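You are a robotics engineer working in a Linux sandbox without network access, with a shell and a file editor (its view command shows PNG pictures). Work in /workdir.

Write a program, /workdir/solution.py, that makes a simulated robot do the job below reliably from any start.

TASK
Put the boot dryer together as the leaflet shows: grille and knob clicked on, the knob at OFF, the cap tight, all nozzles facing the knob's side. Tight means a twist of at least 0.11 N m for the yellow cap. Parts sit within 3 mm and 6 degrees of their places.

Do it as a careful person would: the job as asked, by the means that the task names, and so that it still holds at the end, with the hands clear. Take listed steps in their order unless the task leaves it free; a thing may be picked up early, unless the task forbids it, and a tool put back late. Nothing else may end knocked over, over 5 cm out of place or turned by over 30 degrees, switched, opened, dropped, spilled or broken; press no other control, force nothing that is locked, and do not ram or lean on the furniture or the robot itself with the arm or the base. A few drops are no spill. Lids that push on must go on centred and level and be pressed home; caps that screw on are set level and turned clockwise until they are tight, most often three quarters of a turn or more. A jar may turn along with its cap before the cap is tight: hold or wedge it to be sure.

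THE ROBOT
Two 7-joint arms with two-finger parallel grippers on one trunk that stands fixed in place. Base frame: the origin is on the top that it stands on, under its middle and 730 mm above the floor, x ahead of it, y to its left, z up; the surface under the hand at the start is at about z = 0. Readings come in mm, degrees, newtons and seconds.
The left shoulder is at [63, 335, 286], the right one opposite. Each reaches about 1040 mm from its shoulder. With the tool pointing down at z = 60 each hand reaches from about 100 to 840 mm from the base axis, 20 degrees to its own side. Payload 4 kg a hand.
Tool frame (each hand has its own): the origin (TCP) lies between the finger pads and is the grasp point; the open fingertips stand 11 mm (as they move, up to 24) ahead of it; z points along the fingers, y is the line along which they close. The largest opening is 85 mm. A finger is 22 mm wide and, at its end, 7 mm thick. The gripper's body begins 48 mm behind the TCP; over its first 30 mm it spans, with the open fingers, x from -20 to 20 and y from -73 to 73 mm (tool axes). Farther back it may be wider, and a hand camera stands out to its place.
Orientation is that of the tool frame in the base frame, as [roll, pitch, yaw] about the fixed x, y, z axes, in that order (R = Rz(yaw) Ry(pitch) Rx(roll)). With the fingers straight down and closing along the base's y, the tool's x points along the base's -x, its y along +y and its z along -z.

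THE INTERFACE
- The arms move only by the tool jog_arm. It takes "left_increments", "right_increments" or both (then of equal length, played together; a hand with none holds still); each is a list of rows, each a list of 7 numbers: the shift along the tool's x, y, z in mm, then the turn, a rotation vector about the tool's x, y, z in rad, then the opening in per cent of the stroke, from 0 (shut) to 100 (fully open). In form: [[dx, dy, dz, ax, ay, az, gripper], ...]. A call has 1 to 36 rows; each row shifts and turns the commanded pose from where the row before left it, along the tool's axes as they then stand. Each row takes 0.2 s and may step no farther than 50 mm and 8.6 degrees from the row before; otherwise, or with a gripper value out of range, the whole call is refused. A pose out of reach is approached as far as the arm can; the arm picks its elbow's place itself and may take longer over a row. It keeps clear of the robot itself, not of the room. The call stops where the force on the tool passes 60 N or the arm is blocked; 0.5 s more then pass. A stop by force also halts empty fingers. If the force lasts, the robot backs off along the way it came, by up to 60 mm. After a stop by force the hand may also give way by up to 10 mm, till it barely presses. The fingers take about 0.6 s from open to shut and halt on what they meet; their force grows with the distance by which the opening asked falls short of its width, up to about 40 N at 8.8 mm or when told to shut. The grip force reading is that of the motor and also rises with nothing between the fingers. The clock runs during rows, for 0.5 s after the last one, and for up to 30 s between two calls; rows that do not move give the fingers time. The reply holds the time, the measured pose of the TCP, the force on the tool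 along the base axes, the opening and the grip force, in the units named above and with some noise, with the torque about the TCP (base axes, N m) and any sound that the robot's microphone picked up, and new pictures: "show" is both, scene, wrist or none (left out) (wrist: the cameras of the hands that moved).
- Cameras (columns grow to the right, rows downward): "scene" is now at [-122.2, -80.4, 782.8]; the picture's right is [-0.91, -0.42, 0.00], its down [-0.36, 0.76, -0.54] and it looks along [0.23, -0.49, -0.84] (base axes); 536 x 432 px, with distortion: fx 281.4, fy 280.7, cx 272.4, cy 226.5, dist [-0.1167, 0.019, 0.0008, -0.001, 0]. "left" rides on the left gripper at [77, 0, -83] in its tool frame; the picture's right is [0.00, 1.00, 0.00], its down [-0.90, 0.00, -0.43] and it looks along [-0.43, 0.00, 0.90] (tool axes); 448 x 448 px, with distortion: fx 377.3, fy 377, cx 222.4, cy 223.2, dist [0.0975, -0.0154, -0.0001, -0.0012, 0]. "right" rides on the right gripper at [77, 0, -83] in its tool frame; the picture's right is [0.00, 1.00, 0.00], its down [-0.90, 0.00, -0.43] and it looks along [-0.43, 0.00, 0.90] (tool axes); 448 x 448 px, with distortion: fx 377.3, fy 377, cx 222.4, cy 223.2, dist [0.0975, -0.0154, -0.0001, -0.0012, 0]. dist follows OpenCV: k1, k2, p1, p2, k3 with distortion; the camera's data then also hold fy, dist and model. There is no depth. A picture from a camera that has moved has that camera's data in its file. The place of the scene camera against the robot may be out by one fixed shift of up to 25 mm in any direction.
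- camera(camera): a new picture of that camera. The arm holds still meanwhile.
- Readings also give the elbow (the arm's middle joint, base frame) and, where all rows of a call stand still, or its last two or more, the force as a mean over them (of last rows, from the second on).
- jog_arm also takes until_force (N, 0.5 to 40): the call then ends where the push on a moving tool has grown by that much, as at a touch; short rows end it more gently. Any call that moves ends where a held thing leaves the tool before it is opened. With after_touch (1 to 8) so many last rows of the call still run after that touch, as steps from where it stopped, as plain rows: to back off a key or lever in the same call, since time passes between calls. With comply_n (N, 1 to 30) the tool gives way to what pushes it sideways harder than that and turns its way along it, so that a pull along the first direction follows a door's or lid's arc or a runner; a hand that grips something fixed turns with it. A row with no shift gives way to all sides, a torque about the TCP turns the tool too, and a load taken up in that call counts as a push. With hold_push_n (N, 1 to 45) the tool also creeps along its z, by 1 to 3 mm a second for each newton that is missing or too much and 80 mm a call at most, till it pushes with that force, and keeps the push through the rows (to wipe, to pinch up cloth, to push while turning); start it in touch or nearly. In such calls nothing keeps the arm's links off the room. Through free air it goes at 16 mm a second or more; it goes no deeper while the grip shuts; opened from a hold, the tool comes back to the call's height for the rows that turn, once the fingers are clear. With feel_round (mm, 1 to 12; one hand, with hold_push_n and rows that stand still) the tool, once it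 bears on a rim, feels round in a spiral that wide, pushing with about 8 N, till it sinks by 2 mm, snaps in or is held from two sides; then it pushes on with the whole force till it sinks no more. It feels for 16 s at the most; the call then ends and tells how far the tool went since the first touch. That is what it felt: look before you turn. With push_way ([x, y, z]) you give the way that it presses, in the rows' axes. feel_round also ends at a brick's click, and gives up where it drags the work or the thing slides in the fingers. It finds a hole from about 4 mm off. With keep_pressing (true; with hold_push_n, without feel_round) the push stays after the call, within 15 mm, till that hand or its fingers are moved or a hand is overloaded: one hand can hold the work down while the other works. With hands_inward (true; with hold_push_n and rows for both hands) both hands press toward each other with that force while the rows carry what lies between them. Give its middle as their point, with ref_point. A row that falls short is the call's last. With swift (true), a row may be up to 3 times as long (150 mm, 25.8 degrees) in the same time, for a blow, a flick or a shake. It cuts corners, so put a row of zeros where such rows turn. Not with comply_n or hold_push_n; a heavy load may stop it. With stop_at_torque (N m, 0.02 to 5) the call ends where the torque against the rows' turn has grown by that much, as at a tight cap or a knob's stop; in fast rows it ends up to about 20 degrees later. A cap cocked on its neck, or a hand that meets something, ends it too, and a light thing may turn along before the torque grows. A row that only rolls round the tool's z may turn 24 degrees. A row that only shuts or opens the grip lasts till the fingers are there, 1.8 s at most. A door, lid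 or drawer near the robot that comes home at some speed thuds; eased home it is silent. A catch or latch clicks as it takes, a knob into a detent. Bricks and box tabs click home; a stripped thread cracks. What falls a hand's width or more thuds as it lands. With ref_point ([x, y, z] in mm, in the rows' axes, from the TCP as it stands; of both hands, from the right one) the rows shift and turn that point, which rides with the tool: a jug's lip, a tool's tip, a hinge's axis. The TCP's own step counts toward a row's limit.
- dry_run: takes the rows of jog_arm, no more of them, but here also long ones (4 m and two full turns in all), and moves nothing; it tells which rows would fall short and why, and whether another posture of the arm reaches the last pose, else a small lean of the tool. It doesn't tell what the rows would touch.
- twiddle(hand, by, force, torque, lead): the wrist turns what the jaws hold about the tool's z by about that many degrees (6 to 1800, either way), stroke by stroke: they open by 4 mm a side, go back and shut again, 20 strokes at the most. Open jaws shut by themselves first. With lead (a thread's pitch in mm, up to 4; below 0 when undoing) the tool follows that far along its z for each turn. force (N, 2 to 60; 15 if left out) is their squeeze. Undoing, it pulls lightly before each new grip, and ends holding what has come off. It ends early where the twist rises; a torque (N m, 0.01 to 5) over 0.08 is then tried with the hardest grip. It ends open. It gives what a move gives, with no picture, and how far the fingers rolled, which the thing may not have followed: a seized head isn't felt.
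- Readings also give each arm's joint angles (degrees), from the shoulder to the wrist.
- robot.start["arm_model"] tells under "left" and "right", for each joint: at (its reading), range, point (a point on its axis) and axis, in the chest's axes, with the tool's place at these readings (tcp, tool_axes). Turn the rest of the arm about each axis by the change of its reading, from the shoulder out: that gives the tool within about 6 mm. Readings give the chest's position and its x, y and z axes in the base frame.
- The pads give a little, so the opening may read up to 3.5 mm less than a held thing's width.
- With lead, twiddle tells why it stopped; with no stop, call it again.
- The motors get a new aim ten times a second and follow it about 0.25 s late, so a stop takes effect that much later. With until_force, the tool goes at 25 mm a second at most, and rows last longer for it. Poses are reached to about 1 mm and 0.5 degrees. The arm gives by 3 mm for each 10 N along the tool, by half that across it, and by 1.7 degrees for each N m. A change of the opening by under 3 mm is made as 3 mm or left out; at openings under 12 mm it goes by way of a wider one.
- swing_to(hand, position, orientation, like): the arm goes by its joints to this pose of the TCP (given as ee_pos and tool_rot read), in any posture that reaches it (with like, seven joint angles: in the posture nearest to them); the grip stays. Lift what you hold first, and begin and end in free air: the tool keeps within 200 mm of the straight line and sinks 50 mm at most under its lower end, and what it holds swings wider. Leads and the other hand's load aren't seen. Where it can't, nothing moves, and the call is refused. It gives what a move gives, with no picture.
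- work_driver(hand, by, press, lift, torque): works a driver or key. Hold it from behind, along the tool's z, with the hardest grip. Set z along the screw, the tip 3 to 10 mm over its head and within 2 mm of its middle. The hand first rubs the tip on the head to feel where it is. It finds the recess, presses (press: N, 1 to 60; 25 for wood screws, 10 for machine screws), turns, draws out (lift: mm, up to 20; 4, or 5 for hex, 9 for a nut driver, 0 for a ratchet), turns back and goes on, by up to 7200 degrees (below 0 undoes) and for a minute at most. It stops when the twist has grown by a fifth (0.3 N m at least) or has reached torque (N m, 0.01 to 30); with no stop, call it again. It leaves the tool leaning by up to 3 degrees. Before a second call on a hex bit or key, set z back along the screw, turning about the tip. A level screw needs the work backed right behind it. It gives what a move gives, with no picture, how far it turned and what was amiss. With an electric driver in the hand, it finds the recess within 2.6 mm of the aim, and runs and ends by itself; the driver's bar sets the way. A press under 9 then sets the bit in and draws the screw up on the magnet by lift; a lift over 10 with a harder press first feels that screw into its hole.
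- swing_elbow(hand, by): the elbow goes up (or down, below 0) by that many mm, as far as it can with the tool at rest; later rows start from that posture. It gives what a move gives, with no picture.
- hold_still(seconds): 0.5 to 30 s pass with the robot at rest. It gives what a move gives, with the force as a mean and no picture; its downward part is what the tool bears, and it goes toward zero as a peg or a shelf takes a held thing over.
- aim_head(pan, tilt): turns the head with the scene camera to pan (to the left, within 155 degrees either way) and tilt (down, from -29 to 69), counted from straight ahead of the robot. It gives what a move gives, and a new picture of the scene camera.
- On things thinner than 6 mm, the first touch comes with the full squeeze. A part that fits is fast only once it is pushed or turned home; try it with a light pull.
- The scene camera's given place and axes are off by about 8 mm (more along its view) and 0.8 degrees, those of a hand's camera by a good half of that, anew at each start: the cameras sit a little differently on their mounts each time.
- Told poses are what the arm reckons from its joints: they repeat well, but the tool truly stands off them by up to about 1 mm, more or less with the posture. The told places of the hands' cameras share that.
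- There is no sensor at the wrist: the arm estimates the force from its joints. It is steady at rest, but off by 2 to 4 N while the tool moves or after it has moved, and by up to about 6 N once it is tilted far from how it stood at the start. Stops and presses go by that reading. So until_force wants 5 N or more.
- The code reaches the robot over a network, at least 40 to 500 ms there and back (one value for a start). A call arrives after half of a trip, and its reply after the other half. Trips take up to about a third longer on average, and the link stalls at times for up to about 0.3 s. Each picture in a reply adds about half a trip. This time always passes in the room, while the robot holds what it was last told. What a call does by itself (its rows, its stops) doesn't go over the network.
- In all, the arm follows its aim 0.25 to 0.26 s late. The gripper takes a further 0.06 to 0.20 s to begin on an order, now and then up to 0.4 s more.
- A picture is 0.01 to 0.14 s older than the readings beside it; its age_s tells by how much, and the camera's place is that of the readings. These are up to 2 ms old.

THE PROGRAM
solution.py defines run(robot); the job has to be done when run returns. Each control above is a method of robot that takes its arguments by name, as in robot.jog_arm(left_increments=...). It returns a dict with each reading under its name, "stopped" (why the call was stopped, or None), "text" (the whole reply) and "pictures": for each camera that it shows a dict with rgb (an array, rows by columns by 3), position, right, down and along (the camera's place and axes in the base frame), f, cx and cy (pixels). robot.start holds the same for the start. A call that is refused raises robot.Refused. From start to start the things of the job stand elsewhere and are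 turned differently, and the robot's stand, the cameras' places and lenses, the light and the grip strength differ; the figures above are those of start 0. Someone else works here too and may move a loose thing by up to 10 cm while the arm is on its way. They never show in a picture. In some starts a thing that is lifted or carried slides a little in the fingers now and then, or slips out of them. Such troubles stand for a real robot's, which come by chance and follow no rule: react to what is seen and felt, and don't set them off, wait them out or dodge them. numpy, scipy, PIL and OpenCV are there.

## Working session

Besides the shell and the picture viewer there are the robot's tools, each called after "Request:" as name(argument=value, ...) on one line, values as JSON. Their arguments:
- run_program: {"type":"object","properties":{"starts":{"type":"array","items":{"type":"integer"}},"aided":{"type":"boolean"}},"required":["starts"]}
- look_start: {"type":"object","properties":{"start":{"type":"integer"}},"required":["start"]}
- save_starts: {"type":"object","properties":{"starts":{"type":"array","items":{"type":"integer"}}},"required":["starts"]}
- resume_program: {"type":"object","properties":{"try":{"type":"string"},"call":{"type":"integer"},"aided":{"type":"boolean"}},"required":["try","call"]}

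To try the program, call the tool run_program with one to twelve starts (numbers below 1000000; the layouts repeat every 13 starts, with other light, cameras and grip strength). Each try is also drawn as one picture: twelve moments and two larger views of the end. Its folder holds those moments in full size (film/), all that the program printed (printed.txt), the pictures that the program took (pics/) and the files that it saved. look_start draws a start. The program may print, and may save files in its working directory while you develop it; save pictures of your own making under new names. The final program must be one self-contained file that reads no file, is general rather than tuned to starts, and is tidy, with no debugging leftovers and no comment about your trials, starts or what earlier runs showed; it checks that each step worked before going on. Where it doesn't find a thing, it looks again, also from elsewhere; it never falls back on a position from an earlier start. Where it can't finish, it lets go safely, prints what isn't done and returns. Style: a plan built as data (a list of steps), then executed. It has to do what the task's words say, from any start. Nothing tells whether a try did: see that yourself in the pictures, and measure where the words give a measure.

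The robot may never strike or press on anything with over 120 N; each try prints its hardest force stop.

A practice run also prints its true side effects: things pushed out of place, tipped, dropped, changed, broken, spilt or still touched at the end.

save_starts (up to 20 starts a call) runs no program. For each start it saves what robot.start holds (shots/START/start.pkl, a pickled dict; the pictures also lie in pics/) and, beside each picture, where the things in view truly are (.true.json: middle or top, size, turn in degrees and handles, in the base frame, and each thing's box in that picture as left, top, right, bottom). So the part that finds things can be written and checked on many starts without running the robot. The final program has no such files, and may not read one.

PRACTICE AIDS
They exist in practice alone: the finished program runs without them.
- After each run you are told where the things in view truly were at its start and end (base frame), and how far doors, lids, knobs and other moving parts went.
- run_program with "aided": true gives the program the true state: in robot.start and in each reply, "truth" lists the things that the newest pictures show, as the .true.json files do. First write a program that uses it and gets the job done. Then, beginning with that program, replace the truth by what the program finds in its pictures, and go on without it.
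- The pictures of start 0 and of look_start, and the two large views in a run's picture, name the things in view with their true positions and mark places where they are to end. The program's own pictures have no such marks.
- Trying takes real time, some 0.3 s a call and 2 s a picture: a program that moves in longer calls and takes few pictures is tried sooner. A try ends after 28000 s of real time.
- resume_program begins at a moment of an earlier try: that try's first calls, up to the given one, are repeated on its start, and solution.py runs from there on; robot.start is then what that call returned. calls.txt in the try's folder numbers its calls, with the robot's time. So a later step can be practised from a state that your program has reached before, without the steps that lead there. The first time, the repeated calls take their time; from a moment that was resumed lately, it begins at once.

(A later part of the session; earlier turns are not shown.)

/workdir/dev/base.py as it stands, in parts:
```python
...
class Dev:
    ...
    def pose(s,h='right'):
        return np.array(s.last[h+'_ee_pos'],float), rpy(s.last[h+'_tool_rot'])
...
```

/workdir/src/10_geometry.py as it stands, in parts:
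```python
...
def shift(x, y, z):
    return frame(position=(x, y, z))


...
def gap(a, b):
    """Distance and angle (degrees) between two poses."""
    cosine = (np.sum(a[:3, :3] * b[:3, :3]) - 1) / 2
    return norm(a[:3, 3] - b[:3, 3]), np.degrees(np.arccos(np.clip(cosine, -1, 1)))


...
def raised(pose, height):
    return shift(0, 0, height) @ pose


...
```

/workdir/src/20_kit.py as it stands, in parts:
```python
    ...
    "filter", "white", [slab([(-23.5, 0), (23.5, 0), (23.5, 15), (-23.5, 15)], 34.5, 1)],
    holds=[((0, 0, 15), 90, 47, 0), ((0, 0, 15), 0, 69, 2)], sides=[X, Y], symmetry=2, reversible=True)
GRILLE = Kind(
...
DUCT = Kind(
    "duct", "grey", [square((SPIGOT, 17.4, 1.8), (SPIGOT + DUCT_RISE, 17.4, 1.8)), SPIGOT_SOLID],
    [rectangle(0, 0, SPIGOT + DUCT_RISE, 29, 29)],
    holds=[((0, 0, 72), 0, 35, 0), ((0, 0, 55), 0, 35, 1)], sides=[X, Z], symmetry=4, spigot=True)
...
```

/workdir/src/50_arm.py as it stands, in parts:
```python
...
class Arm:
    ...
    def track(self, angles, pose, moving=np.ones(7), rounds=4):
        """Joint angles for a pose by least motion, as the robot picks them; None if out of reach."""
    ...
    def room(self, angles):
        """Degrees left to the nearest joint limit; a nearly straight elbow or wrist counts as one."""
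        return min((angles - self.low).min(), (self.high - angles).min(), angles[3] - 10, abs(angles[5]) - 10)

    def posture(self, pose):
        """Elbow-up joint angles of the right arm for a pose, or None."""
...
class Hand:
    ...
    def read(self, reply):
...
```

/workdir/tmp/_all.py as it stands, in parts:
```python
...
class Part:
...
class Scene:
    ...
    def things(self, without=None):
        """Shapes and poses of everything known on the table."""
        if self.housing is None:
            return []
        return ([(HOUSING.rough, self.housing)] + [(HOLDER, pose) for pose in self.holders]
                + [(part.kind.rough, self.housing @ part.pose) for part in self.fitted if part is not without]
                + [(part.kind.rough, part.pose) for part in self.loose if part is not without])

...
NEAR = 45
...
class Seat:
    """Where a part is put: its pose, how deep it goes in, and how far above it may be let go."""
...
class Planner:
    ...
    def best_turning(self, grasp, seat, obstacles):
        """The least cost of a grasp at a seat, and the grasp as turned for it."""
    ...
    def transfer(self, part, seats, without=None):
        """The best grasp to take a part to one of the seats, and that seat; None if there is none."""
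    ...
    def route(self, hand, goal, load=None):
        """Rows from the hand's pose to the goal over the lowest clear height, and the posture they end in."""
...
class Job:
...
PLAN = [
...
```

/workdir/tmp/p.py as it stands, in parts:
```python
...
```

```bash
    """A path (less its first pose) with its poses as far apart as the limits allow."""
    fine = [pose for a, b in zip(poses, poses[1:]) for pose in between(a, b, step / 4, degrees / 4)]
    kept = [poses[0]]
    for pose, following in zip(fine, fine[1:]):
        if np.any(np.array(gap(kept[-1], following)) > (step, degrees)):
            kept.append(pose)
    return kept[1:] + poses[-1:]


def raised(pose, height):''')
open(p,'w').write(s)
p='/workdir/src/20_kit.py'; s=open(p).read()
s=s.replace('''def fingertip(width):''','''CAMERA_PLACE, CAMERA_AXIS = np.array([77, 0, -83.0]), np.array([-0.431, 0, 0.902])


def fingertip(width):''')
open(p,'w').write(s)
E
cat > src/80_job.py <<'E'

# ---------------------------------------------------------------- doing the job

ATTEMPTS = 8
TOUCH = 6
CLICK = 30
CAP_TORQUE, CAP_PITCH = 0.24, 3


class Setback(Exception):
    """A move went wrong in a way that another attempt can mend."""


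class Stuck(Exception):
    """The job can't go on."""


class Job:
    def __init__(self, robot):
        self.robot = robot
        self.hand = Hand(robot, "right")
        self.arm = self.hand.arm
        self.scene = Scene(self.arm)
        self.planner = Planner(self.arm, self.scene)
        self.load = None
        self.last_seen = None

    # ---- moving

    def move(self, poses, **options):
        """Jogs through poses. With options a stop is expected and returned; otherwise it is a setback."""
        stopped = self.hand.jog(poses, **options)
        self.check_load(stopped)
        if stopped and not options:
            raise Setback(stopped)
        return stopped

    def check_load(self, stopped=None):
        if self.load and ("left the tool" in (stopped or "") or self.hand.width < self.load.width - 6):
            kind, self.last_seen = self.load.kind, (self.hand.pose @ inv(self.load.pose))[:3, 3]
            self.load = None
            raise Setback(f"the {kind.name} slipped out of the fingers")

    def go(self, pose, step=25, **options):
        return self.move(between(self.hand.pose, pose, step, 6), **options)

    def settle(self, pose):
        """Goes to a pose close by and trims off what the arm falls short."""
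        for _ in range(3):
            if np.all(np.array(gap(self.hand.pose, pose)) < (0.4, 0.3)):
                return
            self.move(between(self.hand.pose, pose, 10, 4) + [pose])
        if gap(self.hand.pose, pose)[0] > 2:
            raise Setback("the arm fell short of a pose")

    def travel(self, goal, onward=()):
        """Goes to a pose on a clear path, in a posture from which the onward poses are in reach."""
        onward = respaced([goal, *onward], 20, 6) if len(onward) else []
        for unwound in (False, True):
            path, angles = self.planner.route(self.hand, goal, self.load)
            fine = path and self.arm.follow(angles, onward) is not None
            if path and unwound or fine and abs(angles[2]) < (60 if self.load else 25):
                return self.move(path)
            if not unwound:
                self.unwind(goal)
        raise Setback("no clear path was found")

    def unwind(self, goal):
        """Rises high over everything and swings into a plain posture, turned toward the goal."""
        tops = [apply(pose, shape.corners)[:, 2].max() for shape, pose in self.scene.things()]
        height = max(tops + [260]) + 80 + (70 if self.load else 0)

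        def overhead(tool):
            away = tool[:2, 3] - self.arm.shoulder[:2]
            bearing = np.clip(np.arctan2(away[1], away[0]), -1.1, 0.6)
            place = self.arm.shoulder[:2] + 340 * np.array([np.cos(bearing), np.sin(bearing)])
            return pointing_down((*place, height), np.clip(np.degrees(np.arctan2(tool[1, 0], tool[0, 0])), -130, 110))

        if self.hand.pose[2, 3] < height - 10:
            path, _ = self.planner.route(self.hand, overhead(self.hand.pose), self.load)
            self.move(path or between(self.hand.pose, lifted(self.hand.pose, height), 25, 6))
        self.swing(overhead(goal))

    def swing(self, pose):
        try:
            stopped = self.hand.swing(pose, self.arm.posture(pose))
        except self.robot.Refused as refusal:
            print("The arm would not swing:", refusal)
            return
        self.check_load(stopped)
        if stopped:
            raise Setback(stopped)

    def look(self):
        view = self.hand.look()
        self.check_load()
        return view

    # ---- looking

    def survey(self, x=280, tilt=-20, offset=0):
        """Pictures of the whole work area from above."""
        views = []
        for y in np.linspace(WORK_AREA[1][0] + 120, WORK_AREA[1][1] - 100, 6) + offset:
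            self.travel(pointing_down((x, y, 345), 0, tilt))
            views.append(self.look())
        return views

    def look_around(self, point, count=3):
        views = []
        for tool in self.planner.viewpoints(point, count):
            self.travel(tool)
            views.append(self.look())
        return views

    def prepare(self):
        """Parks the left hand, measures the camera against the housing and finds all parts."""
        left = Hand(self.robot, "left")
        left.go(lifted(left.pose, 380))
        left.go(frame(left.pose[:3, :3], (470, 300, 380)))
        self.go(lifted(self.hand.pose, 345))
        self.swing(pointing_down((280, WORK_AREA[1][0] + 120, 345), 0, -20))
        views = self.survey()
        if not self.scene.find_housing(views, grid(*WORK_AREA, 15)):
            views += self.survey(320, -10, -60)
            if not self.scene.find_housing(views, grid(*WORK_AREA, 10)):
                raise Stuck("the housing was not found")
        close = self.look_around(apply(self.scene.housing, DECK * Z), 4)
        for _ in range(2):
            self.scene.housing, self.hand.mount = calibrate(views + close, self.scene.housing, self.hand.mount)
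        for kind in STOCK:
            self.scene.find(kind, views, grid(*WORK_AREA, 5))
        self.scene.note_surroundings(views)
        if any(map(self.scene.missing, STOCK)):
            self.take_stock(self.survey(320, -10, -60) + views, grid(*WORK_AREA, 5))

    def take_stock(self, views, spots):
        """Brings the list of loose parts up to date with new pictures."""
        self.scene.review(views)
        for fallen, kind in itertools.product((False, True), STOCK):
            if self.scene.missing(kind):
                self.scene.find(kind, views, spots, fallen)

    def search(self, kind):
        """Looks for a part that has gone from its place: first close by, then everywhere."""
        if not self.load:
            self.hand.grip(85)
        views = []
        if self.last_seen is not None:
            x, y, _ = self.last_seen
            spots = grid(*WORK_AREA, 5)
            views = self.look_around(np.array([x, y, 30]))
            self.take_stock(views, spots[norm(spots[:, :2] - (x, y), axis=1) < 190])
        for stance in ((280, -20, 0), (320, -10, -60)):
            if self.scene.missing(kind):
                views += self.survey(*stance)
                self.take_stock(views, grid(*WORK_AREA, 5))
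        if not any(part.kind is kind for part in self.scene.loose):
            raise Stuck(f"no {kind.name} was found")

    def locate(self, part, views):
        """Refines a loose part's pose from close by; tells whether it is still there."""
        kind = part.kind
        slack = ON_SURFACE if part.standing else SETTLED
        guesses = [part.pose @ spin for spin in spins(4 if part.standing and kind.symmetry == 1 else 1)]
        score, pose = max((self.scene.judge(kind, guess, views, slack, part, WIDE) for guess in guesses),
                          key=lambda entry: entry[0])
        if score < SURE:
            return False
        pointed = aim_pointer(pose, views) if kind.pointer else None
        part.pose = pose if pointed is None else pointed
        return True

    def track_housing(self, view, seat):
        """Refines the housing's pose near a seat, or finds it anew; returns how it has moved."""
        before = self.scene.housing
        obstacles = self.scene.things()[1:]
        if self.load:
            obstacles.append((self.load.kind.rough, view.tool @ inv(self.load.pose)))
        pose = fit(HOUSING.shape, before, [view], (2, 2, 0.2, 0, 0, 0.7), shift(*seat[:3, 3]), WIDE, obstacles)
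        share, count = support(HOUSING.shape, pose, [view], obstacles)
        if count > 30 and share < 0.4:
            x, y, _ = before[:3, 3]
            views = self.look_around(apply(before, DECK * Z))
            if not self.scene.find_housing(views, grid((x - 140, x + 140), (y - 140, y + 140), 10)):
                raise Stuck("the housing was lost from sight")
            raise Setback("the housing had moved")
        self.scene.housing = pose
        return pose @ inv(before)

    def track_load(self, view):
        """Measures how the part sits in the fingers."""
        kind, held = self.load.kind, view.tool @ inv(self.load.pose)
        guesses = [held]
        if belief(kind, held, [view]) < 0.6:
            slides = np.array([view.tool @ shift(x, 0, z) @ turn(Y, pitch) @ inv(self.load.pose) for x, z, pitch
                               in itertools.product(range(-18, 19, 3), range(-15, 31, 3), range(-50, 51, 5))])
            guesses += likely_poses(kind, slides, [view], 2.5, 12)
        poses = [fit(kind.shape, guess, [view], IN_FINGERS, view.tool) for guess in guesses]
        scores = np.array([belief(kind, pose, [view]) for pose in poses])
        scores[1:] -= 0.08
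        if scores.max() > 0.35:
            self.load.pose = inv(poses[scores.argmax()]) @ view.tool

    # ---- picking and placing

    def pick(self, part, grasp):
        """Takes a loose part, after checking from close by where it is."""
        self.hand.opening = grasp.opening
        tool = part.pose @ grasp.pose
        self.travel(backed(tool, HOVER), [tool, raised(tool, HOVER)])
        planned = part.pose
        self.last_seen = part.centre
        if not self.locate(part, [self.look()]):
            self.scene.loose.remove(part)
            raise Setback(f"the {part.kind.name} was not where it had been seen")
        if np.any(np.array(gap(planned, part.pose)) > (8, 15)):
            raise Setback(f"the {part.kind.name} stood otherwise than it had seemed")
        tool = part.pose @ grasp.pose
        self.go(backed(tool, 50))
        touched = self.go(tool, 5, until_force=TOUCH + 2)
        if not touched:
            self.settle(tool)
        if (touched and gap(self.hand.pose, tool)[0] > 4) or not self.locate(part, [self.look()]):
            self.withdraw(grasp.opening)
            self.scene.loose.remove(part)
            raise Setback(f"the fingers did not get round the {part.kind.name}")
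        self.hand.grip(0)
        self.scene.loose.remove(part)
        if abs(self.hand.width - grasp.width) > 5:
            self.withdraw(grasp.opening)
            raise Setback(f"the fingers did not close on the {part.kind.name}")
        self.load = Grasp(part.kind, squared(inv(part.pose) @ self.hand.pose, grasp.pose), grasp.width)
        start = self.hand.pose
        self.move(between(start, raised(start, 24), 6, 6) + between(raised(start, 24), raised(start, NEAR), 12, 6))

    def withdraw(self, opening):
        """Opens the fingers and backs them off."""
        self.load = None
        self.hand.grip(opening)
        start = self.hand.pose
        self.move(between(start, backed(start, 30), 10, 6) + between(backed(start, 30), backed(start, HOVER), 25, 6))

    def line_up(self, seat):
        """Brings the held part just over a seat, steering by the pictures; returns the seat's pose."""
        place, height = seat.pose, NEAR
        for _ in range(8):
            obstacles = self.scene.things() + self.scene.fixtures
            here = Seat(place, seat.depth, seat.drop)
            if self.planner.effort(self.load, here, obstacles) == np.inf or height == NEAR:
                turned = self.planner.best_turning(self.load, here, obstacles)[1]
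                if turned is None:
                    return None
                self.load, height = turned, NEAR
            tool = raised(place, seat.depth + height) @ self.load.pose
            if np.any(np.array(gap(self.hand.pose, tool)) > (NEAR + 5, 10)):
                self.travel(tool, [place @ self.load.pose])
            self.settle(tool)
            view = self.look()
            self.track_load(view)
            if seat.on_housing:
                place = self.track_support(view, self.track_housing(view, place) @ place)
            distance, swing = gap(tool, raised(place, seat.depth + height) @ self.load.pose)
            if height < NEAR and distance < 2.5 and swing < 2.5:
                break
            height = 8 if distance < 8 and swing < 8 else NEAR - 1
        self.settle(raised(place, seat.depth + 6) @ self.load.pose)
        return place

    def track_support(self, view, place):
        """Corrects a seat for how the duct beneath it stands."""
        if place[2, 3] < DECK + SPIGOT:
            return place
        duct = raised(place, -DUCT_RISE)
        obstacles = [(self.load.kind.rough, view.tool @ inv(self.load.pose))] + [
            (shape, pose) for shape, pose in self.scene.things() if gap(pose, duct)[0] > 10]
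        pose = fit(DUCT.shape, duct, [view], (1.5, 1.5, 0, 0, 0, 1), obstacles=obstacles)
        return raised(pose, DUCT_RISE) if belief(DUCT, pose, [view], obstacles) > SURE else place

    def press(self, force, feel=0):
        """Pushes straight down, feeling round for the way in if asked to."""
        options = {"feel_round": feel} if feel else {}
        self.move([self.hand.pose] * 3, hold_push_n=force, push_way=(-Z @ self.hand.pose[:3, :3]).tolist(), **options)

    def put(self, seat, force=0):
        """Lowers the held part into a seat and lets go; returns where it was left, or None if out of reach."""
        for _ in range(4):
            place = self.line_up(seat)
            if place is None:
                return None
            tool = place @ self.load.pose
            self.go(raised(tool, -4), 2, until_force=TOUCH)
            if force or self.hand.pose[2, 3] - tool[2, 3] > seat.drop + 1:
                self.press(force or 10, 3)
            if self.hand.pose[2, 3] - tool[2, 3] <= seat.drop + 1:
                break
            self.track_load(self.look())
            if (self.hand.pose @ inv(self.load.pose))[2, 3] - place[2, 3] <= seat.drop + 1:
                break
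            self.go(raised(self.hand.pose, seat.depth + 10), 8)
        else:
            raise Setback(f"the {self.load.kind.name} would not go in")
        self.last_seen = place[:3, 3]
        self.withdraw(self.load.opening)
        return place

    def set_aside(self, seat=None):
        """Sets the held part down, to be gripped anew."""
        kind = self.load.kind
        obstacles = self.scene.things() + self.scene.fixtures
        for seats in ([seat] if seat else [], self.planner.stands(kind), self.planner.beds(kind)):
            costs = [self.planner.best_turning(self.load, option, obstacles)[0] for option in seats]
            place = self.put(seats[np.argmin(costs)]) if min(costs, default=np.inf) < np.inf else None
            if place is not None:
                self.scene.loose.append(Part(kind, place))
                return
        raise Stuck(f"there is no place to set the {kind.name} down")

    def fetch(self, kind, goal):
        """Takes a part of the kind, with a grip that suits the goal or else a place on the way."""
        if self.scene.missing(kind):
            self.search(kind)
        parts = sorted((part for part in self.scene.loose if part.kind is kind),
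                       key=lambda part: (part.standing, gap(part.pose, goal.pose)[0]))
        for part in parts:
            choice = None if kind.pointer and not part.standing else self.planner.transfer(part, [goal])
            choice = choice or self.planner.detour(part, goal)
            if choice:
                self.pick(part, choice[0])
                return choice[1]
        raise Stuck(f"the {kind.name} lies where it can't be gripped")

    def seated(self, part, views):
        """Whether the pictures show a fitted part in its place."""
        kind, place = part.kind, self.scene.housing @ part.pose
        sunk = max(0, DECK + 2 - place[2, 3] - kind.height)
        obstacles = [(HOUSING.rough, raised(self.scene.housing, -sunk))] + self.scene.things(part)[1:]
        pose = fit(kind.shape, place, views, SEATED, obstacles=obstacles)
        distance, swing = gap(pose, place)
        score = belief(kind, pose, views, obstacles)
        print("SEATED", kind.name, round(score, 2), np.round(apply(inv(place), pose[:3, 3]), 1), round(swing, 1))
        return score > SURE and distance < 3.5 and swing < 6

    def seat_for(self, step):
        return Seat(self.scene.housing @ shift(*step.place), step.depth, step.drop, True)

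    # ---- the steps

    def insert(self, step):
        """Puts a part in its place and sees that it is there."""
        goal = self.seat_for(step)
        seat = goal if self.load else self.fetch(step.kind, goal)
        self.hand.sounds = ""
        if seat is not goal or self.put(goal, step.force) is None:
            self.set_aside(None if seat is goal else seat)
            return False
        part = Part(step.kind, shift(*step.place))
        self.scene.fitted.append(part)
        if self.seated(part, [self.look()]) or self.seated(part, self.look_around(goal.pose[:3, 3] + 20 * Z)):
            return True
        self.scene.fitted.remove(part)
        raise Setback(f"the {step.kind.name} is not in its place")

    def grip_in_place(self, part, grasps, goal):
        """Shuts the fingers on a fitted part, with a grasp that can take it to the goal; returns the grasp."""
        obstacles = self.scene.things(part) + self.scene.fixtures
        place = self.scene.housing @ part.pose
        costs = [grasp.cost + (angle(grasp.pose[:3, 2], -Z) / 20) ** 2 + sum(
            self.planner.effort(grasp, Seat(pose, drop=0), obstacles) for pose in (place, goal)) for grasp in grasps]
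        if min(costs) == np.inf:
            raise Stuck(f"the {part.kind.name} is out of reach")
        grasp = grasps[np.argmin(costs)]
        self.hand.opening = grasp.opening
        self.travel(backed(place @ grasp.pose, HOVER), [place @ grasp.pose])
        self.track_housing(self.look(), place)
        tool = self.scene.housing @ part.pose @ grasp.pose
        self.go(backed(tool, 30))
        if self.go(tool, 4, until_force=TOUCH + 2) and gap(self.hand.pose, tool)[0] > 3:
            self.withdraw(grasp.opening)
            raise Setback(f"the fingers did not get round the {part.kind.name}")
        self.settle(tool)
        self.hand.grip(0)
        return grasp

    def tighten(self, step):
        """Screws the cap down till the twist reaches the torque, and sees that it went down."""
        cap = self.scene.fitted[-1]
        grasps = [Grasp(CAP, pointing_down((0, 0, 18), yaw) @ shift(0, 0, 10 - fingertip(38.5)), 38.5)
                  for yaw in range(-120, 121, 20)]
        grasp = self.grip_in_place(cap, grasps, self.scene.housing @ cap.pose)
        tight = False
        for _ in range(3):
            stopped = self.hand.call("twiddle", hand="right", by=1080, torque=CAP_TORQUE, lead=CAP_PITCH)
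            tight = "torque" in (stopped or "")
            if tight:
                break
        self.withdraw(grasp.opening + 6)
        if not tight:
            raise Stuck("the cap turns without getting tight")
        cap.pose = shift(*step.place)
        return self.seated(cap, [self.look()]) or self.seated(cap, self.look_around(self.seat_for(step).pose[:3, 3]))

    def click(self, step):
        """Unless the part was heard to click, presses it home with the fingertips and feels its height."""
        if "snap" in self.hand.sounds:
            return True
        place = self.seat_for(step).pose
        top = apply(place, step.kind.height * Z)
        tools = [backed(pointing_down(top, yaw, tilt), fingertip(0))
                 for tilt in (0, 10, 20) for yaw in range(-90, 91, 30)]
        tool = min(tools, key=lambda tool: self.planner.strain(tool) + angle(tool[:3, 2], -Z) / 5)
        self.hand.opening = 0
        self.travel(raised(tool, 30), [tool])
        self.go(raised(tool, -3), 2, until_force=TOUCH)
        self.press(CLICK + 5)
        self.go(raised(self.hand.pose, 6), 3)
        self.go(raised(tool, -3), 1, until_force=TOUCH)
        proud = self.hand.pose[2, 3] - tool[2, 3] - 11 * np.sin(np.radians(angle(tool[:3, 2], -Z)))
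        self.go(raised(self.hand.pose, 60))
        return "snap" in self.hand.sounds or proud < 2.5

    def switch_off(self, step):
        """Reads the knob's mark and turns the knob till the mark is at OFF."""
        knob, goal = self.scene.fitted[-1], self.seat_for(step).pose
        views = [self.look()]
        self.track_housing(views[0], goal)
        goal = self.seat_for(step).pose
        pose = aim_pointer(fit(KNOB.shape, goal, views, SEATED), views)
        if pose is None:
            views = self.look_around(goal[:3, 3], 2)
            pose = aim_pointer(fit(KNOB.shape, goal, views, SEATED), views)
        if pose is None:
            raise Stuck("the knob's mark does not show")
        error = np.degrees(np.arctan2(pose[:3, 0] @ goal[:3, 1], pose[:3, 0] @ goal[:3, 0]))
        print("KNOB", round(error, 1))
        if abs(error) < 2.5:
            return True
        change = -np.clip(error, -40, 40)
        grasps = [grasp for grasp in KNOB.grasps if angle(grasp.pose[:3, 2], -Z) < 25 and grasp.cost == 0]
        grasp = self.grip_in_place(knob, grasps, goal @ turn(Z, change))
        axis, start = self.seat_for(step).pose, self.hand.pose
        self.move([axis @ turn(Z, change * min(1, share)) @ inv(axis) @ start for share in np.arange(1, 11) / 8])
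        self.withdraw(grasp.opening)
        return False

    def carry_out(self, step):
        """Repeats a step's action till its own check passes."""
        for _ in range(ATTEMPTS):
            try:
                if step.action(self, *([step] if step.kind else [])) is not False:
                    return
            except Setback as setback:
                print(f"Trying again to {step.title}: {setback}.")
        raise Stuck("it did not work after several attempts")

    def finish(self):
        """Sets down what the hand still holds and lifts the hand clear."""
        try:
            if self.load:
                self.set_aside()
            self.unwind(self.hand.pose)
        except (Setback, Stuck, self.robot.Refused) as trouble:
            print("While clearing the hand:", trouble)


@dataclass(frozen=True)
class Step:
    """place: where the part's foot ends on the housing. depth: how far it goes in from the first touch.
    drop: how far above its place it may be let go. force: the push that seats it, if it needs one."""
    title: str
    action: object
    kind: Kind = None
    place: tuple = ()
    depth: float = 0
    drop: float = 2
    force: float = 0


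def plugged(kind, socket, level):
    """The step that plugs a part onto one of the four columns, over `level` ducts."""
    place = (*SOCKETS[socket], DECK - SPIGOT + 1 + level * DUCT_RISE)
    return Step(f"plug a {kind.name} onto column {socket + 1}", Job.insert, kind, place, SPIGOT, 5)


PLAN = [
    Step("find the housing and the parts", Job.prepare),
    Step("lay the filter in the recess", Job.insert, FILTER, (*RECESS, 43), depth=22, drop=17.5),
    Step("set the grille over the filter", Job.insert, GRILLE, (*RECESS, 59), depth=6, drop=3, force=CLICK),
    Step("click the grille on", Job.click, GRILLE, (*RECESS, 59)),
    Step("put the capsule in the neck", Job.insert, CAPSULE, (*NECK, 43), depth=33, drop=15),
    Step("set the cap on the neck", Job.insert, CAP, (*NECK, 71.5), depth=5, force=10),
    Step("screw the cap tight", Job.tighten, CAP, (*NECK, 66)),
    Step("set the knob on the shaft", Job.insert, KNOB, (*SHAFT, 66), depth=10, drop=3, force=CLICK),
    Step("click the knob on", Job.click, KNOB, (*SHAFT, 66)),
    Step("turn the knob to OFF", Job.switch_off, KNOB, (*SHAFT, 66)),
    *(plugged(DUCT, socket, 0) for socket in (3, 2, 1, 0)),
    *(plugged(SHOE, socket, 1) for socket in (1, 2)),
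    *(plugged(DUCT, socket, 1) for socket in (3, 0)),
    *(plugged(BOOT, socket, 2) for socket in (0, 3)),
]


def run(robot):
    job = Job(robot)
    for index, step in enumerate(PLAN):
        try:
            job.carry_out(step)
        except (Stuck, robot.Refused) as trouble:
            print(f"Could not {step.title}: {trouble}.")
            print("Not done:", "; ".join(left.title for left in PLAN[index:]))
            break
    else:
        print("The boot dryer is put together.")
    job.finish()
E
python3 - <<'E'
p='/workdir/src/40_find.py'; s=open(p).read()
s=s.replace('''IN_FINGERS = (3, 0.4, 3, 0.4, 4, 0.4)
''','''SETTLED = (3, 3, 0.7, 1.5, 1.5, 4)
SEATED = (1.5, 1.5, 1, 1.5, 1.5, 2)
IN_FINGERS = (1.5, 0.4, 1.5, 0.4, 2, 0.4)
CLOSE, WIDE = (6, 4, 3, 2), (12, 9, 6, 4, 3, 2)
''')
open(p,'w').write(s)
p='/workdir/src/60_scene.py'; s=open(p).read()
s=s.replace('def judge(self, kind, pose, views, slack, without=None):','def judge(self, kind, pose, views, slack, without=None, reaches=CLOSE):')
s=s.replace('pose = fit(kind.shape, pose, views, slack, obstacles=obstacles)','pose = fit(kind.shape, pose, views, slack, None, reaches, obstacles)')
open(p,'w').write(s)
p='/workdir/src/70_planner.py'; s=open(p).read()
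s=s.replace('''def clearance(''','''def squared(tool, planned):
    """A tool pose in a part's frame, once the shut fingers have centred the part and turned it flat to them."""
    offset = inv(planned) @ tool
    return planned @ shift(offset[0, 3], 0, offset[2, 3]) @ turn(Y, np.degrees(rotation_vector(offset)[1]))


def clearance(''')
open(p,'w').write(s)
p='/workdir/src/50_arm.py'; s=open(p).read()
a=s.index('    def settle('); b=s.index('    def grip(')
s=s[:a]+s[b:]
open(p,'w').write(s)
E
cat > tmp/p.py <<'E'
exec(open('/workdir/dev/lib.py').read())
import time
S={**load('tmp/scenes0.pkl'),**load('tmp/scenes1.pkl')}
KN={k.name:k for k in NAMES.values()}
def scene_of(s):
    st=load(glob.glob('runs/01[23]_start%d/rec.pkl'%s)[0])[0]; arm=Arm(st,'right'); sc=Scene(arm)
    H,M,L,hs,cl,ex=S[s]; sc.housing=H; sc.loose=[Part(KN[n],p) for n,p in L]; sc.holders=list(hs); sc.clutter=cKDTree(cl); sc.extent=ex
    return arm,sc,Planner(arm,sc)
class Hd: pass
if __name__=='__main__' and len(sys.argv)>1:
  for s in sorted(S):
    if s%2!=int(sys.argv[1]): continue
    arm,sc,pl=scene_of(s); h=Hd(); h.pose=pointing_down((300,-500,300),0,0); h.angles=arm.posture(h.pose); h.width=50
    line=''; t=time.process_time()
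    for step in PLAN:
        if step.action is not Job.insert: continue
        k=step.kind; goal=Seat(sc.housing@shift(*step.place),step.depth,step.drop,True)
        parts=sorted((p for p in sc.loose if p.kind is k),key=lambda p:gap(p.pose,goal.pose)[0]); part=parts[0]
        c=pl.transfer(part,[goal])
        if not c:
            line+=' | %s NONE'%k.name[:4]+(' detour' if pl.detour(part,goal) else ' STUCK'); sc.loose.remove(part); sc.fitted.append(Part(k,shift(*step.place))); continue
        g=c[0]; tool=part.pose@g.pose; h.width=g.opening
        path,q=pl.route(h,backed(tool,HOVER)); tag=''
        if not path: tag+='R'
        elif abs(q[2])>25: tag+='r'
        if tag: q=arm.posture(backed(tool,HOVER))
        tr=arm.follow(q,respaced([backed(tool,HOVER),tool,raised(tool,NEAR)],20,6))
        if not tr: tag+='F'; tr=[arm.posture(raised(tool,NEAR))]
        h.pose=raised(tool,NEAR); h.angles=tr[-1]; h.width=g.width; sc.loose.remove(part)
        cost,g2=pl.best_turning(g,goal,sc.things()+sc.fixtures); T=raised(goal.pose,goal.depth+NEAR)@g2.pose
        path,q=pl.route(h,T,g2)
        if not path: tag+='C'; q=arm.posture(T); path=[T]
        tr=arm.follow(q,respaced([T,goal.pose@g2.pose,backed(goal.pose@g2.pose,HOVER)],20,6))
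        if not tr: tag+='G'; tr=[arm.posture(backed(goal.pose@g2.pose,HOVER))]
        h.pose=backed(goal.pose@g2.pose,HOVER); h.angles=tr[-1]
        sc.fitted.append(Part(k,shift(*step.place)))
        line+=' | %s t%.0f z%.0f c%.1f j%.0f h%.0f %s'%(k.name[:4],angle(g.pose[:3,2],-Z),g.pose[2,3],cost,q[2],max(p[2,3] for p in path),tag)
    print(s,'%.0fs'%(time.process_time()-t),line,flush=True)
E
time dev/par.sh tmp/p.py
```

```text
14 7s  | filt t0 z26 c1.3 j21 h137  | gril t0 z35 c0.3 j21 h146  | caps t10 z52 c0.2 j6 h173  | cap t10 z28 c0.6 j31 h150 r | knob t20 z26 c0.6 j28 h148  | duct t30 z83 c2.1 j-28 h215 r | duct t30 z83 c1.2 j-2 h194  | duct t10 z85 c0.2 j-0 h195  | duct t0 z85 c0.0 j3 h195  | shoe t20 z86 c0.5 j40 h267 r | shoe t10 z87 c1.0 j40 h267  | duct t20 z84 c1.3 j-15 h296 r | duct t0 z85 c0.0 j23 h265  | boot t30 z83 c1.1 j1 h334  | boot t10 z85 c0.1 j27 h335 r
16 6s  | filt t20 z30 c1.1 j30 h175  | gril t0 z35 c0.3 j3 h144 r | caps t10 z52 c0.1 j23 h172 r | cap t10 z28 c0.5 j21 h149  | knob t10 z27 c0.2 j1 h147  | duct t20 z84 c0.6 j6 h215  | duct t10 z85 c0.4 j-2 h194 r | duct t0 z85 c0.1 j3 h194  | duct t0 z85 c0.0 j4 h194  | shoe t30 z85 c1.1 j21 h264 r | shoe t10 z87 c0.2 j34 h266  | duct t0 z85 c1.3 j0 h264 rC | duct t0 z85 c0.0 j25 h264  | boot t30 z83 c1.1 j10 h332  | boot t20 z84 c0.5 j8 h333 
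18 5s  | filt t0 z26 c1.2 j20 h151  | gril t0 z35 c0.2 j20 h145  | caps t10 z52 c0.1 j14 h172  | cap t20 z32 c0.4 j12 h153  | knob t10 z27 c0.4 j7 h147  | duct t20 z84 c1.0 j18 h193  | duct t10 z85 c0.1 j19 h194  | duct t0 z85 c0.0 j20 h194  | duct t0 z85 c0.0 j19 h194  | shoe t30 z85 c1.1 j4 h265  | shoe t20 z86 c0.6 j39 h266 r | duct t10 z85 c0.5 j0 h264 rC | duct t10 z85 c0.1 j4 h264  | boot t30 z83 c1.2 j18 h333 r | boot t30 z83 c1.1 j16 h333 
20 6s  | filt t0 z26 c1.5 j42 h137  | gril t0 z35 c0.3 j0 h162 r | caps t10 z52 c0.2 j13 h174 r | cap t10 z28 c0.5 j12 h151  | knob t10 z27 c2.2 j15 h149  | duct t30 z83 c1.4 j-3 h215  | duct t20 z84 c1.7 j1 h215  | duct t10 z85 c0.8 j25 h196  | duct t0 z85 c0.0 j29 h196  | shoe t20 z86 c0.5 j14 h267  | shoe t10 z87 c0.8 j18 h268  | duct t20 z84 c0.7 j12 h265  | duct t0 z85 c0.0 j51 h266  | boot t30 z83 c1.1 j38 h334  | boot t20 z84 c0.4 j29 h335 
22 6s  | filt t0 z26 c1.2 j20 h152  | gril t0 z35 c0.2 j-11 h146 r | caps t10 z52 c0.1 j22 h173 r | cap t10 z28 c0.5 j19 h150  | knob t20 z31 c0.4 j16 h153  | duct t30 z83 c1.3 j26 h194  | duct t10 z85 c0.7 j-3 h195 r | duct t0 z85 c0.0 j-1 h196  | duct t0 z85 c0.0 j-1 h196  | shoe t20 z86 c0.6 j32 h267 r | shoe t20 z86 c0.6 j35 h267  | duct t20 z84 c0.7 j0 h265 rC | duct t0 z85 c0.0 j2 h266  | boot t20 z84 c0.7 j24 h335 r | boot t20 z84 c0.5 j18 h335 
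24 6s  | filt t0 z31 c0.4 j20 h156  | gril t0 z35 c0.4 j21 h145  | caps t10 z52 c0.9 j5 h172  | cap t10 z28 c1.3 j3 h149  | knob t20 z31 c1.2 j1 h155  | duct t30 z83 c2.7 j-12 h214  | duct t30 z83 c1.8 j16 h194  | duct t10 z85 c0.8 j18 h194  | duct t0 z85 c0.0 j19 h194  | shoe t10 z87 c0.2 j39 h266 r | shoe t20 z86 c0.9 j30 h266  | duct t20 z84 c1.8 j-19 h295 r | duct t0 z85 c0.0 j17 h264  | boot t20 z84 c0.6 j26 h334 r | boot t10 z85 c0.1 j12 h334 
13 7s  | filt t0 z26 c1.2 j28 h134  | gril t0 z35 c0.2 j-4 h144 r | caps t0 z52 c0.2 j-10 h171  | cap t20 z32 c0.4 j19 h152 r | knob t20 z31 c0.4 j18 h150  | duct t20 z84 c1.0 j-8 h192 r | duct t10 z85 c0.1 j-7 h193  | duct t0 z85 c0.0 j-6 h193  | duct t0 z85 c0.0 j-6 h193  | shoe t30 z85 c1.2 j21 h264 r | shoe t10 z87 c0.4 j38 h265  | duct t0 z85 c1.7 j0 h263 rC | duct t10 z85 c0.1 j-2 h263  | boot t30 z83 c1.2 j14 h332 r | boot t20 z84 c0.6 j16 h332 
15 6s  | filt t0 z26 c1.2 j22 h151  | gril t0 z35 c0.3 j23 h146  | caps t0 z52 c0.3 j12 h174  | cap t10 z28 c0.5 j10 h150  | knob t10 z27 c0.5 j3 h148  | duct t20 z84 c1.9 j-4 h215  | duct t10 z85 c0.9 j19 h195  | duct t0 z85 c0.0 j22 h195  | duct t0 z85 c0.0 j24 h195  | shoe t20 z86 c0.6 j11 h267  | shoe t20 z86 c0.5 j13 h267  | duct t20 z84 c0.5 j4 h295  | duct t0 z85 c0.0 j-20 h265 r | boot t30 z83 c1.2 j21 h334 r | boot t30 z83 c1.0 j17 h334 
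17 5s  | filt t0 z26 c1.2 j21 h138  | gril t0 z35 c0.2 j-11 h147 r | caps t10 z52 c0.1 j15 h174 r | cap t10 z28 c0.5 j13 h151  | knob t10 z27 c1.2 j8 h149  | duct t20 z84 c1.6 j20 h196  | duct t10 z85 c0.2 j21 h196  | duct t0 z85 c0.0 j22 h196  | duct t0 z85 c0.0 j23 h196  | shoe t20 z86 c0.6 j13 h268  | shoe t20 z86 c0.6 j17 h268  | duct t10 z85 c1.0 j0 h266 C | duct t10 z85 c0.1 j8 h266  | boot t30 z83 c1.2 j16 h335 r | boot t20 z84 c0.5 j16 h336 
19 5s  | filt t0 z26 c1.2 j23 h136  | gril t0 z35 c0.2 j23 h145  | caps t10 z52 c0.1 j16 h172  | cap t10 z28 c0.5 j14 h149  | knob t10 z32 c0.5 j8 h152  | duct t20 z84 c1.0 j19 h194  | duct t10 z85 c0.1 j20 h194  | duct t0 z85 c0.0 j21 h194  | duct t0 z85 c0.0 j21 h194  | shoe t20 z86 c0.6 j12 h266  | shoe t10 z87 c0.3 j24 h266  | duct t10 z85 c0.5 j0 h264 C | duct t0 z85 c0.0 j4 h264  | boot t30 z83 c1.2 j-15 h333  | boot t20 z84 c0.5 j18 h334 r
21 6s  | filt t0 z26 c1.3 j40 h137  | gril t0 z35 c0.3 j-2 h146 r | caps t10 z52 c0.1 j17 h173 r | cap t10 z28 c0.5 j15 h150  | knob t10 z27 c1.0 j10 h148  | duct t30 z83 c1.2 j1 h215  | duct t20 z84 c1.3 j-26 h195 r | duct t10 z85 c0.1 j-3 h195  | duct t0 z85 c0.0 j1 h195  | shoe t10 z87 c0.2 j42 h267 r | shoe t10 z87 c0.5 j33 h267  | duct t20 z84 c0.6 j-14 h296 r | duct t10 z85 c0.2 j17 h265  | boot t20 z84 c0.6 j27 h335 r | boot t10 z85 c0.1 j17 h335 
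23 6s  | filt t10 z31 c0.2 j27 h142  | gril t0 z35 c0.2 j29 h147  | caps t10 z52 c0.1 j23 h174  | cap t10 z28 c0.5 j20 h151  | knob t20 z31 c0.8 j27 h177  | duct t20 z84 c1.8 j-9 h195 r | duct t10 z85 c0.4 j-7 h196  | duct t0 z85 c0.0 j-6 h196  | duct t0 z85 c0.0 j-6 h196  | shoe t20 z86 c0.6 j26 h268 r | shoe t10 z87 c0.3 j35 h268  | duct t20 z84 c0.4 j36 h335  | duct t0 z85 c0.0 j-8 h266 r | boot t20 z84 c0.7 j18 h336 r | boot t20 z84 c0.5 j14 h336 
25 6s  | filt t0 z26 c1.2 j19 h136  | gril t0 z35 c0.2 j20 h145  | caps t0 z52 c0.0 j13 h173  | cap t10 z28 c0.5 j10 h150  | knob t20 z31 c0.5 j14 h152  | duct t20 z84 c1.0 j16 h194  | duct t10 z85 c0.1 j17 h195  | duct t0 z85 c0.0 j18 h195  | duct t0 z85 c0.0 j18 h195  | shoe t20 z86 c0.6 j6 h266  | shoe t10 z87 c0.3 j43 h267 r | duct t0 z85 c1.7 j0 h265 rC | duct t0 z85 c0.0 j4 h265  | boot t20 z84 c0.7 j17 h334 r | boot t20 z84 c0.6 j15 h334 
real	0m42.471s
user	1m19.448s
sys	0m0.153s
```

```bash
cd /workdir && sed -i 's/holds=\[((0, 0, 15), 90, 47, 0), ((0, 0, 15), 0, 69, 2)\]/holds=[((0, 0, 17), 90, 47, 0), ((0, 0, 17), 0, 69, 2)]/' src/20_kit.py && cat > tmp/c.py <<'E'
sys_argv=__import__('sys').argv
exec(open('/workdir/tmp/p.py').read())
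for s in (17,19,16):
    arm,sc,pl=scene_of(s); h=Hd()
    for step in PLAN:
        if step.action is not Job.insert: continue
        k=step.kind; goal=Seat(sc.housing@shift(*step.place),step.depth,step.drop,True)
        part=sorted((p for p in sc.loose if p.kind is k),key=lambda p:gap(p.pose,goal.pose)[0])[0]
        if k is DUCT and step.place[2]>100: break
        sc.loose.remove(part); sc.fitted.append(Part(k,shift(*step.place)))
    g=pl.transfer(part,[goal])[0]; sc.loose.remove(part)
    h.pose=raised(part.pose@g.pose,NEAR); h.angles=arm.posture(h.pose); h.width=35
    cost,g2=pl.best_turning(g,goal,sc.things()+sc.fixtures); T=raised(goal.pose,goal.depth+NEAR)@g2.pose
    print(s,h.pose[:3,3],h.angles,T[:3,3],arm.posture(T),arm.posture(goal.pose@g2.pose))
    of=arm.follow
    def fo(a,P):
        r=of(a,P)
        if r is None:
            for i,p in enumerate(P):
                a=arm.track(a,p)
                if a is None or arm.room(a)<2: print('  fail',i,len(P),p[:3,3],a); break
        return r
    arm.follow=fo
    print(pl.route(h,T,g2)[1])
E
python3 tmp/c.py
```

```text
17 [ 271.3  -960.09  135.62] [-66.91  58.72   0.    42.97  10.13  79.4   82.8 ] [ 146.14 -468.62  266.13] [-63.82  -9.91   0.   124.19  -2.89  75.35 -15.32] [-63.82  -3.92   0.   133.33  -3.22  60.24 -14.45]
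  fail 6 7 [ 271.3  -960.09  295.62] None
  fail 6 8 [ 271.3  -960.09  293.12] None
  fail 5 8 [ 271.3  -960.09  285.62] [-66.85  61.91   0.79   8.25   9.89 110.42  88.5 ]
  fail 5 9 [ 271.3  -960.09  282.29] [-66.85  61.14   0.7   10.62   9.89 108.86  88.2 ]
  fail 6 10 [ 271.3  -960.09  303.62] None
  fail 6 11 [ 271.3  -960.09  301.07] None
  fail 6 12 [ 271.3  -960.09  298.95] None
  fail 5 12 [ 271.3  -960.09  285.62] [-66.85  61.91   0.79   8.25   9.89 110.42  88.5 ]
None
19 [  108.76 -1008.9    135.08] [-81.53  62.71   0.    34.41   9.95  84.37  80.9 ] [ 142.25 -494.    264.14] [-68.64  -6.84   0.   122.22  -2.98  74.22 -15.71] [-68.64  -0.87   0.   131.02  -3.33  59.48 -14.82]
  fail 3 4 [  108.76 -1008.9    235.08] [-81.48  64.55   0.49  11.98   9.78 104.64  84.56]
  fail 4 5 [  108.76 -1008.9    255.08] None
  fail 4 6 [  108.76 -1008.9    251.74] None
  fail 4 7 [  108.76 -1008.9    249.36] None
  fail 4 8 [  108.76 -1008.9    247.58] [-81.51  67.67   0.84   2.54   9.77 110.86  85.72]
  fail 3 8 [  108.76 -1008.9    235.08] [-81.48  64.55   0.49  11.98   9.78 104.64  84.56]
  fail 4 9 [  108.76 -1008.9    257.3 ] None
  fail 4 10 [  108.76 -1008.9    255.08] None
  fail 4 11 [  108.76 -1008.9    253.26] None
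  fail 4 12 [  108.76 -1008.9    251.74] None
  fail 3 12 [  108.76 -1008.9    235.08] [-81.48  64.55   0.49  11.98   9.78 104.64  84.56]
None
16 [ 237.15 -992.68  135.63] [-75.11  62.54   0.    33.8    0.    83.66 -13.88] [ 202.69 -466.38  264.  ] [-44.03 -12.63   0.   125.66   0.    66.96  29.33] [-44.03  -6.69   0.   135.1    0.    51.58  29.33]
  fail 3 4 [ 237.15 -992.68  235.63] [-75.08  65.44   0.41   8.96  -0.38 105.6  -13.84]
  fail 3 5 [ 237.15 -992.68  231.63] [-75.08  64.74   0.37  11.29  -0.34 103.97 -13.84]
  fail 4 6 [ 237.15 -992.68  252.3 ] None
  fail 4 7 [ 237.15 -992.68  249.92] None
  fail 4 8 [ 237.15 -992.68  248.13] None
  fail 3 8 [ 237.15 -992.68  235.63] [-75.08  65.44   0.41   8.96  -0.38 105.6  -13.84]
  fail 3 9 [ 237.15 -992.68  233.41] [-75.08  65.03   0.38  10.3   -0.36 104.66 -13.84]
  fail 3 10 [ 237.15 -992.68  231.63] [-75.08  64.74   0.37  11.29  -0.34 103.97 -13.84]
  fail 4 11 [ 237.15 -992.68  253.81] None
  fail 4 12 [ 237.15 -992.68  252.3 ] None
  fail 3 12 [ 237.15 -992.68  235.63] [-75.08  65.44   0.41   8.96  -0.38 105.6  -13.84]
None
```

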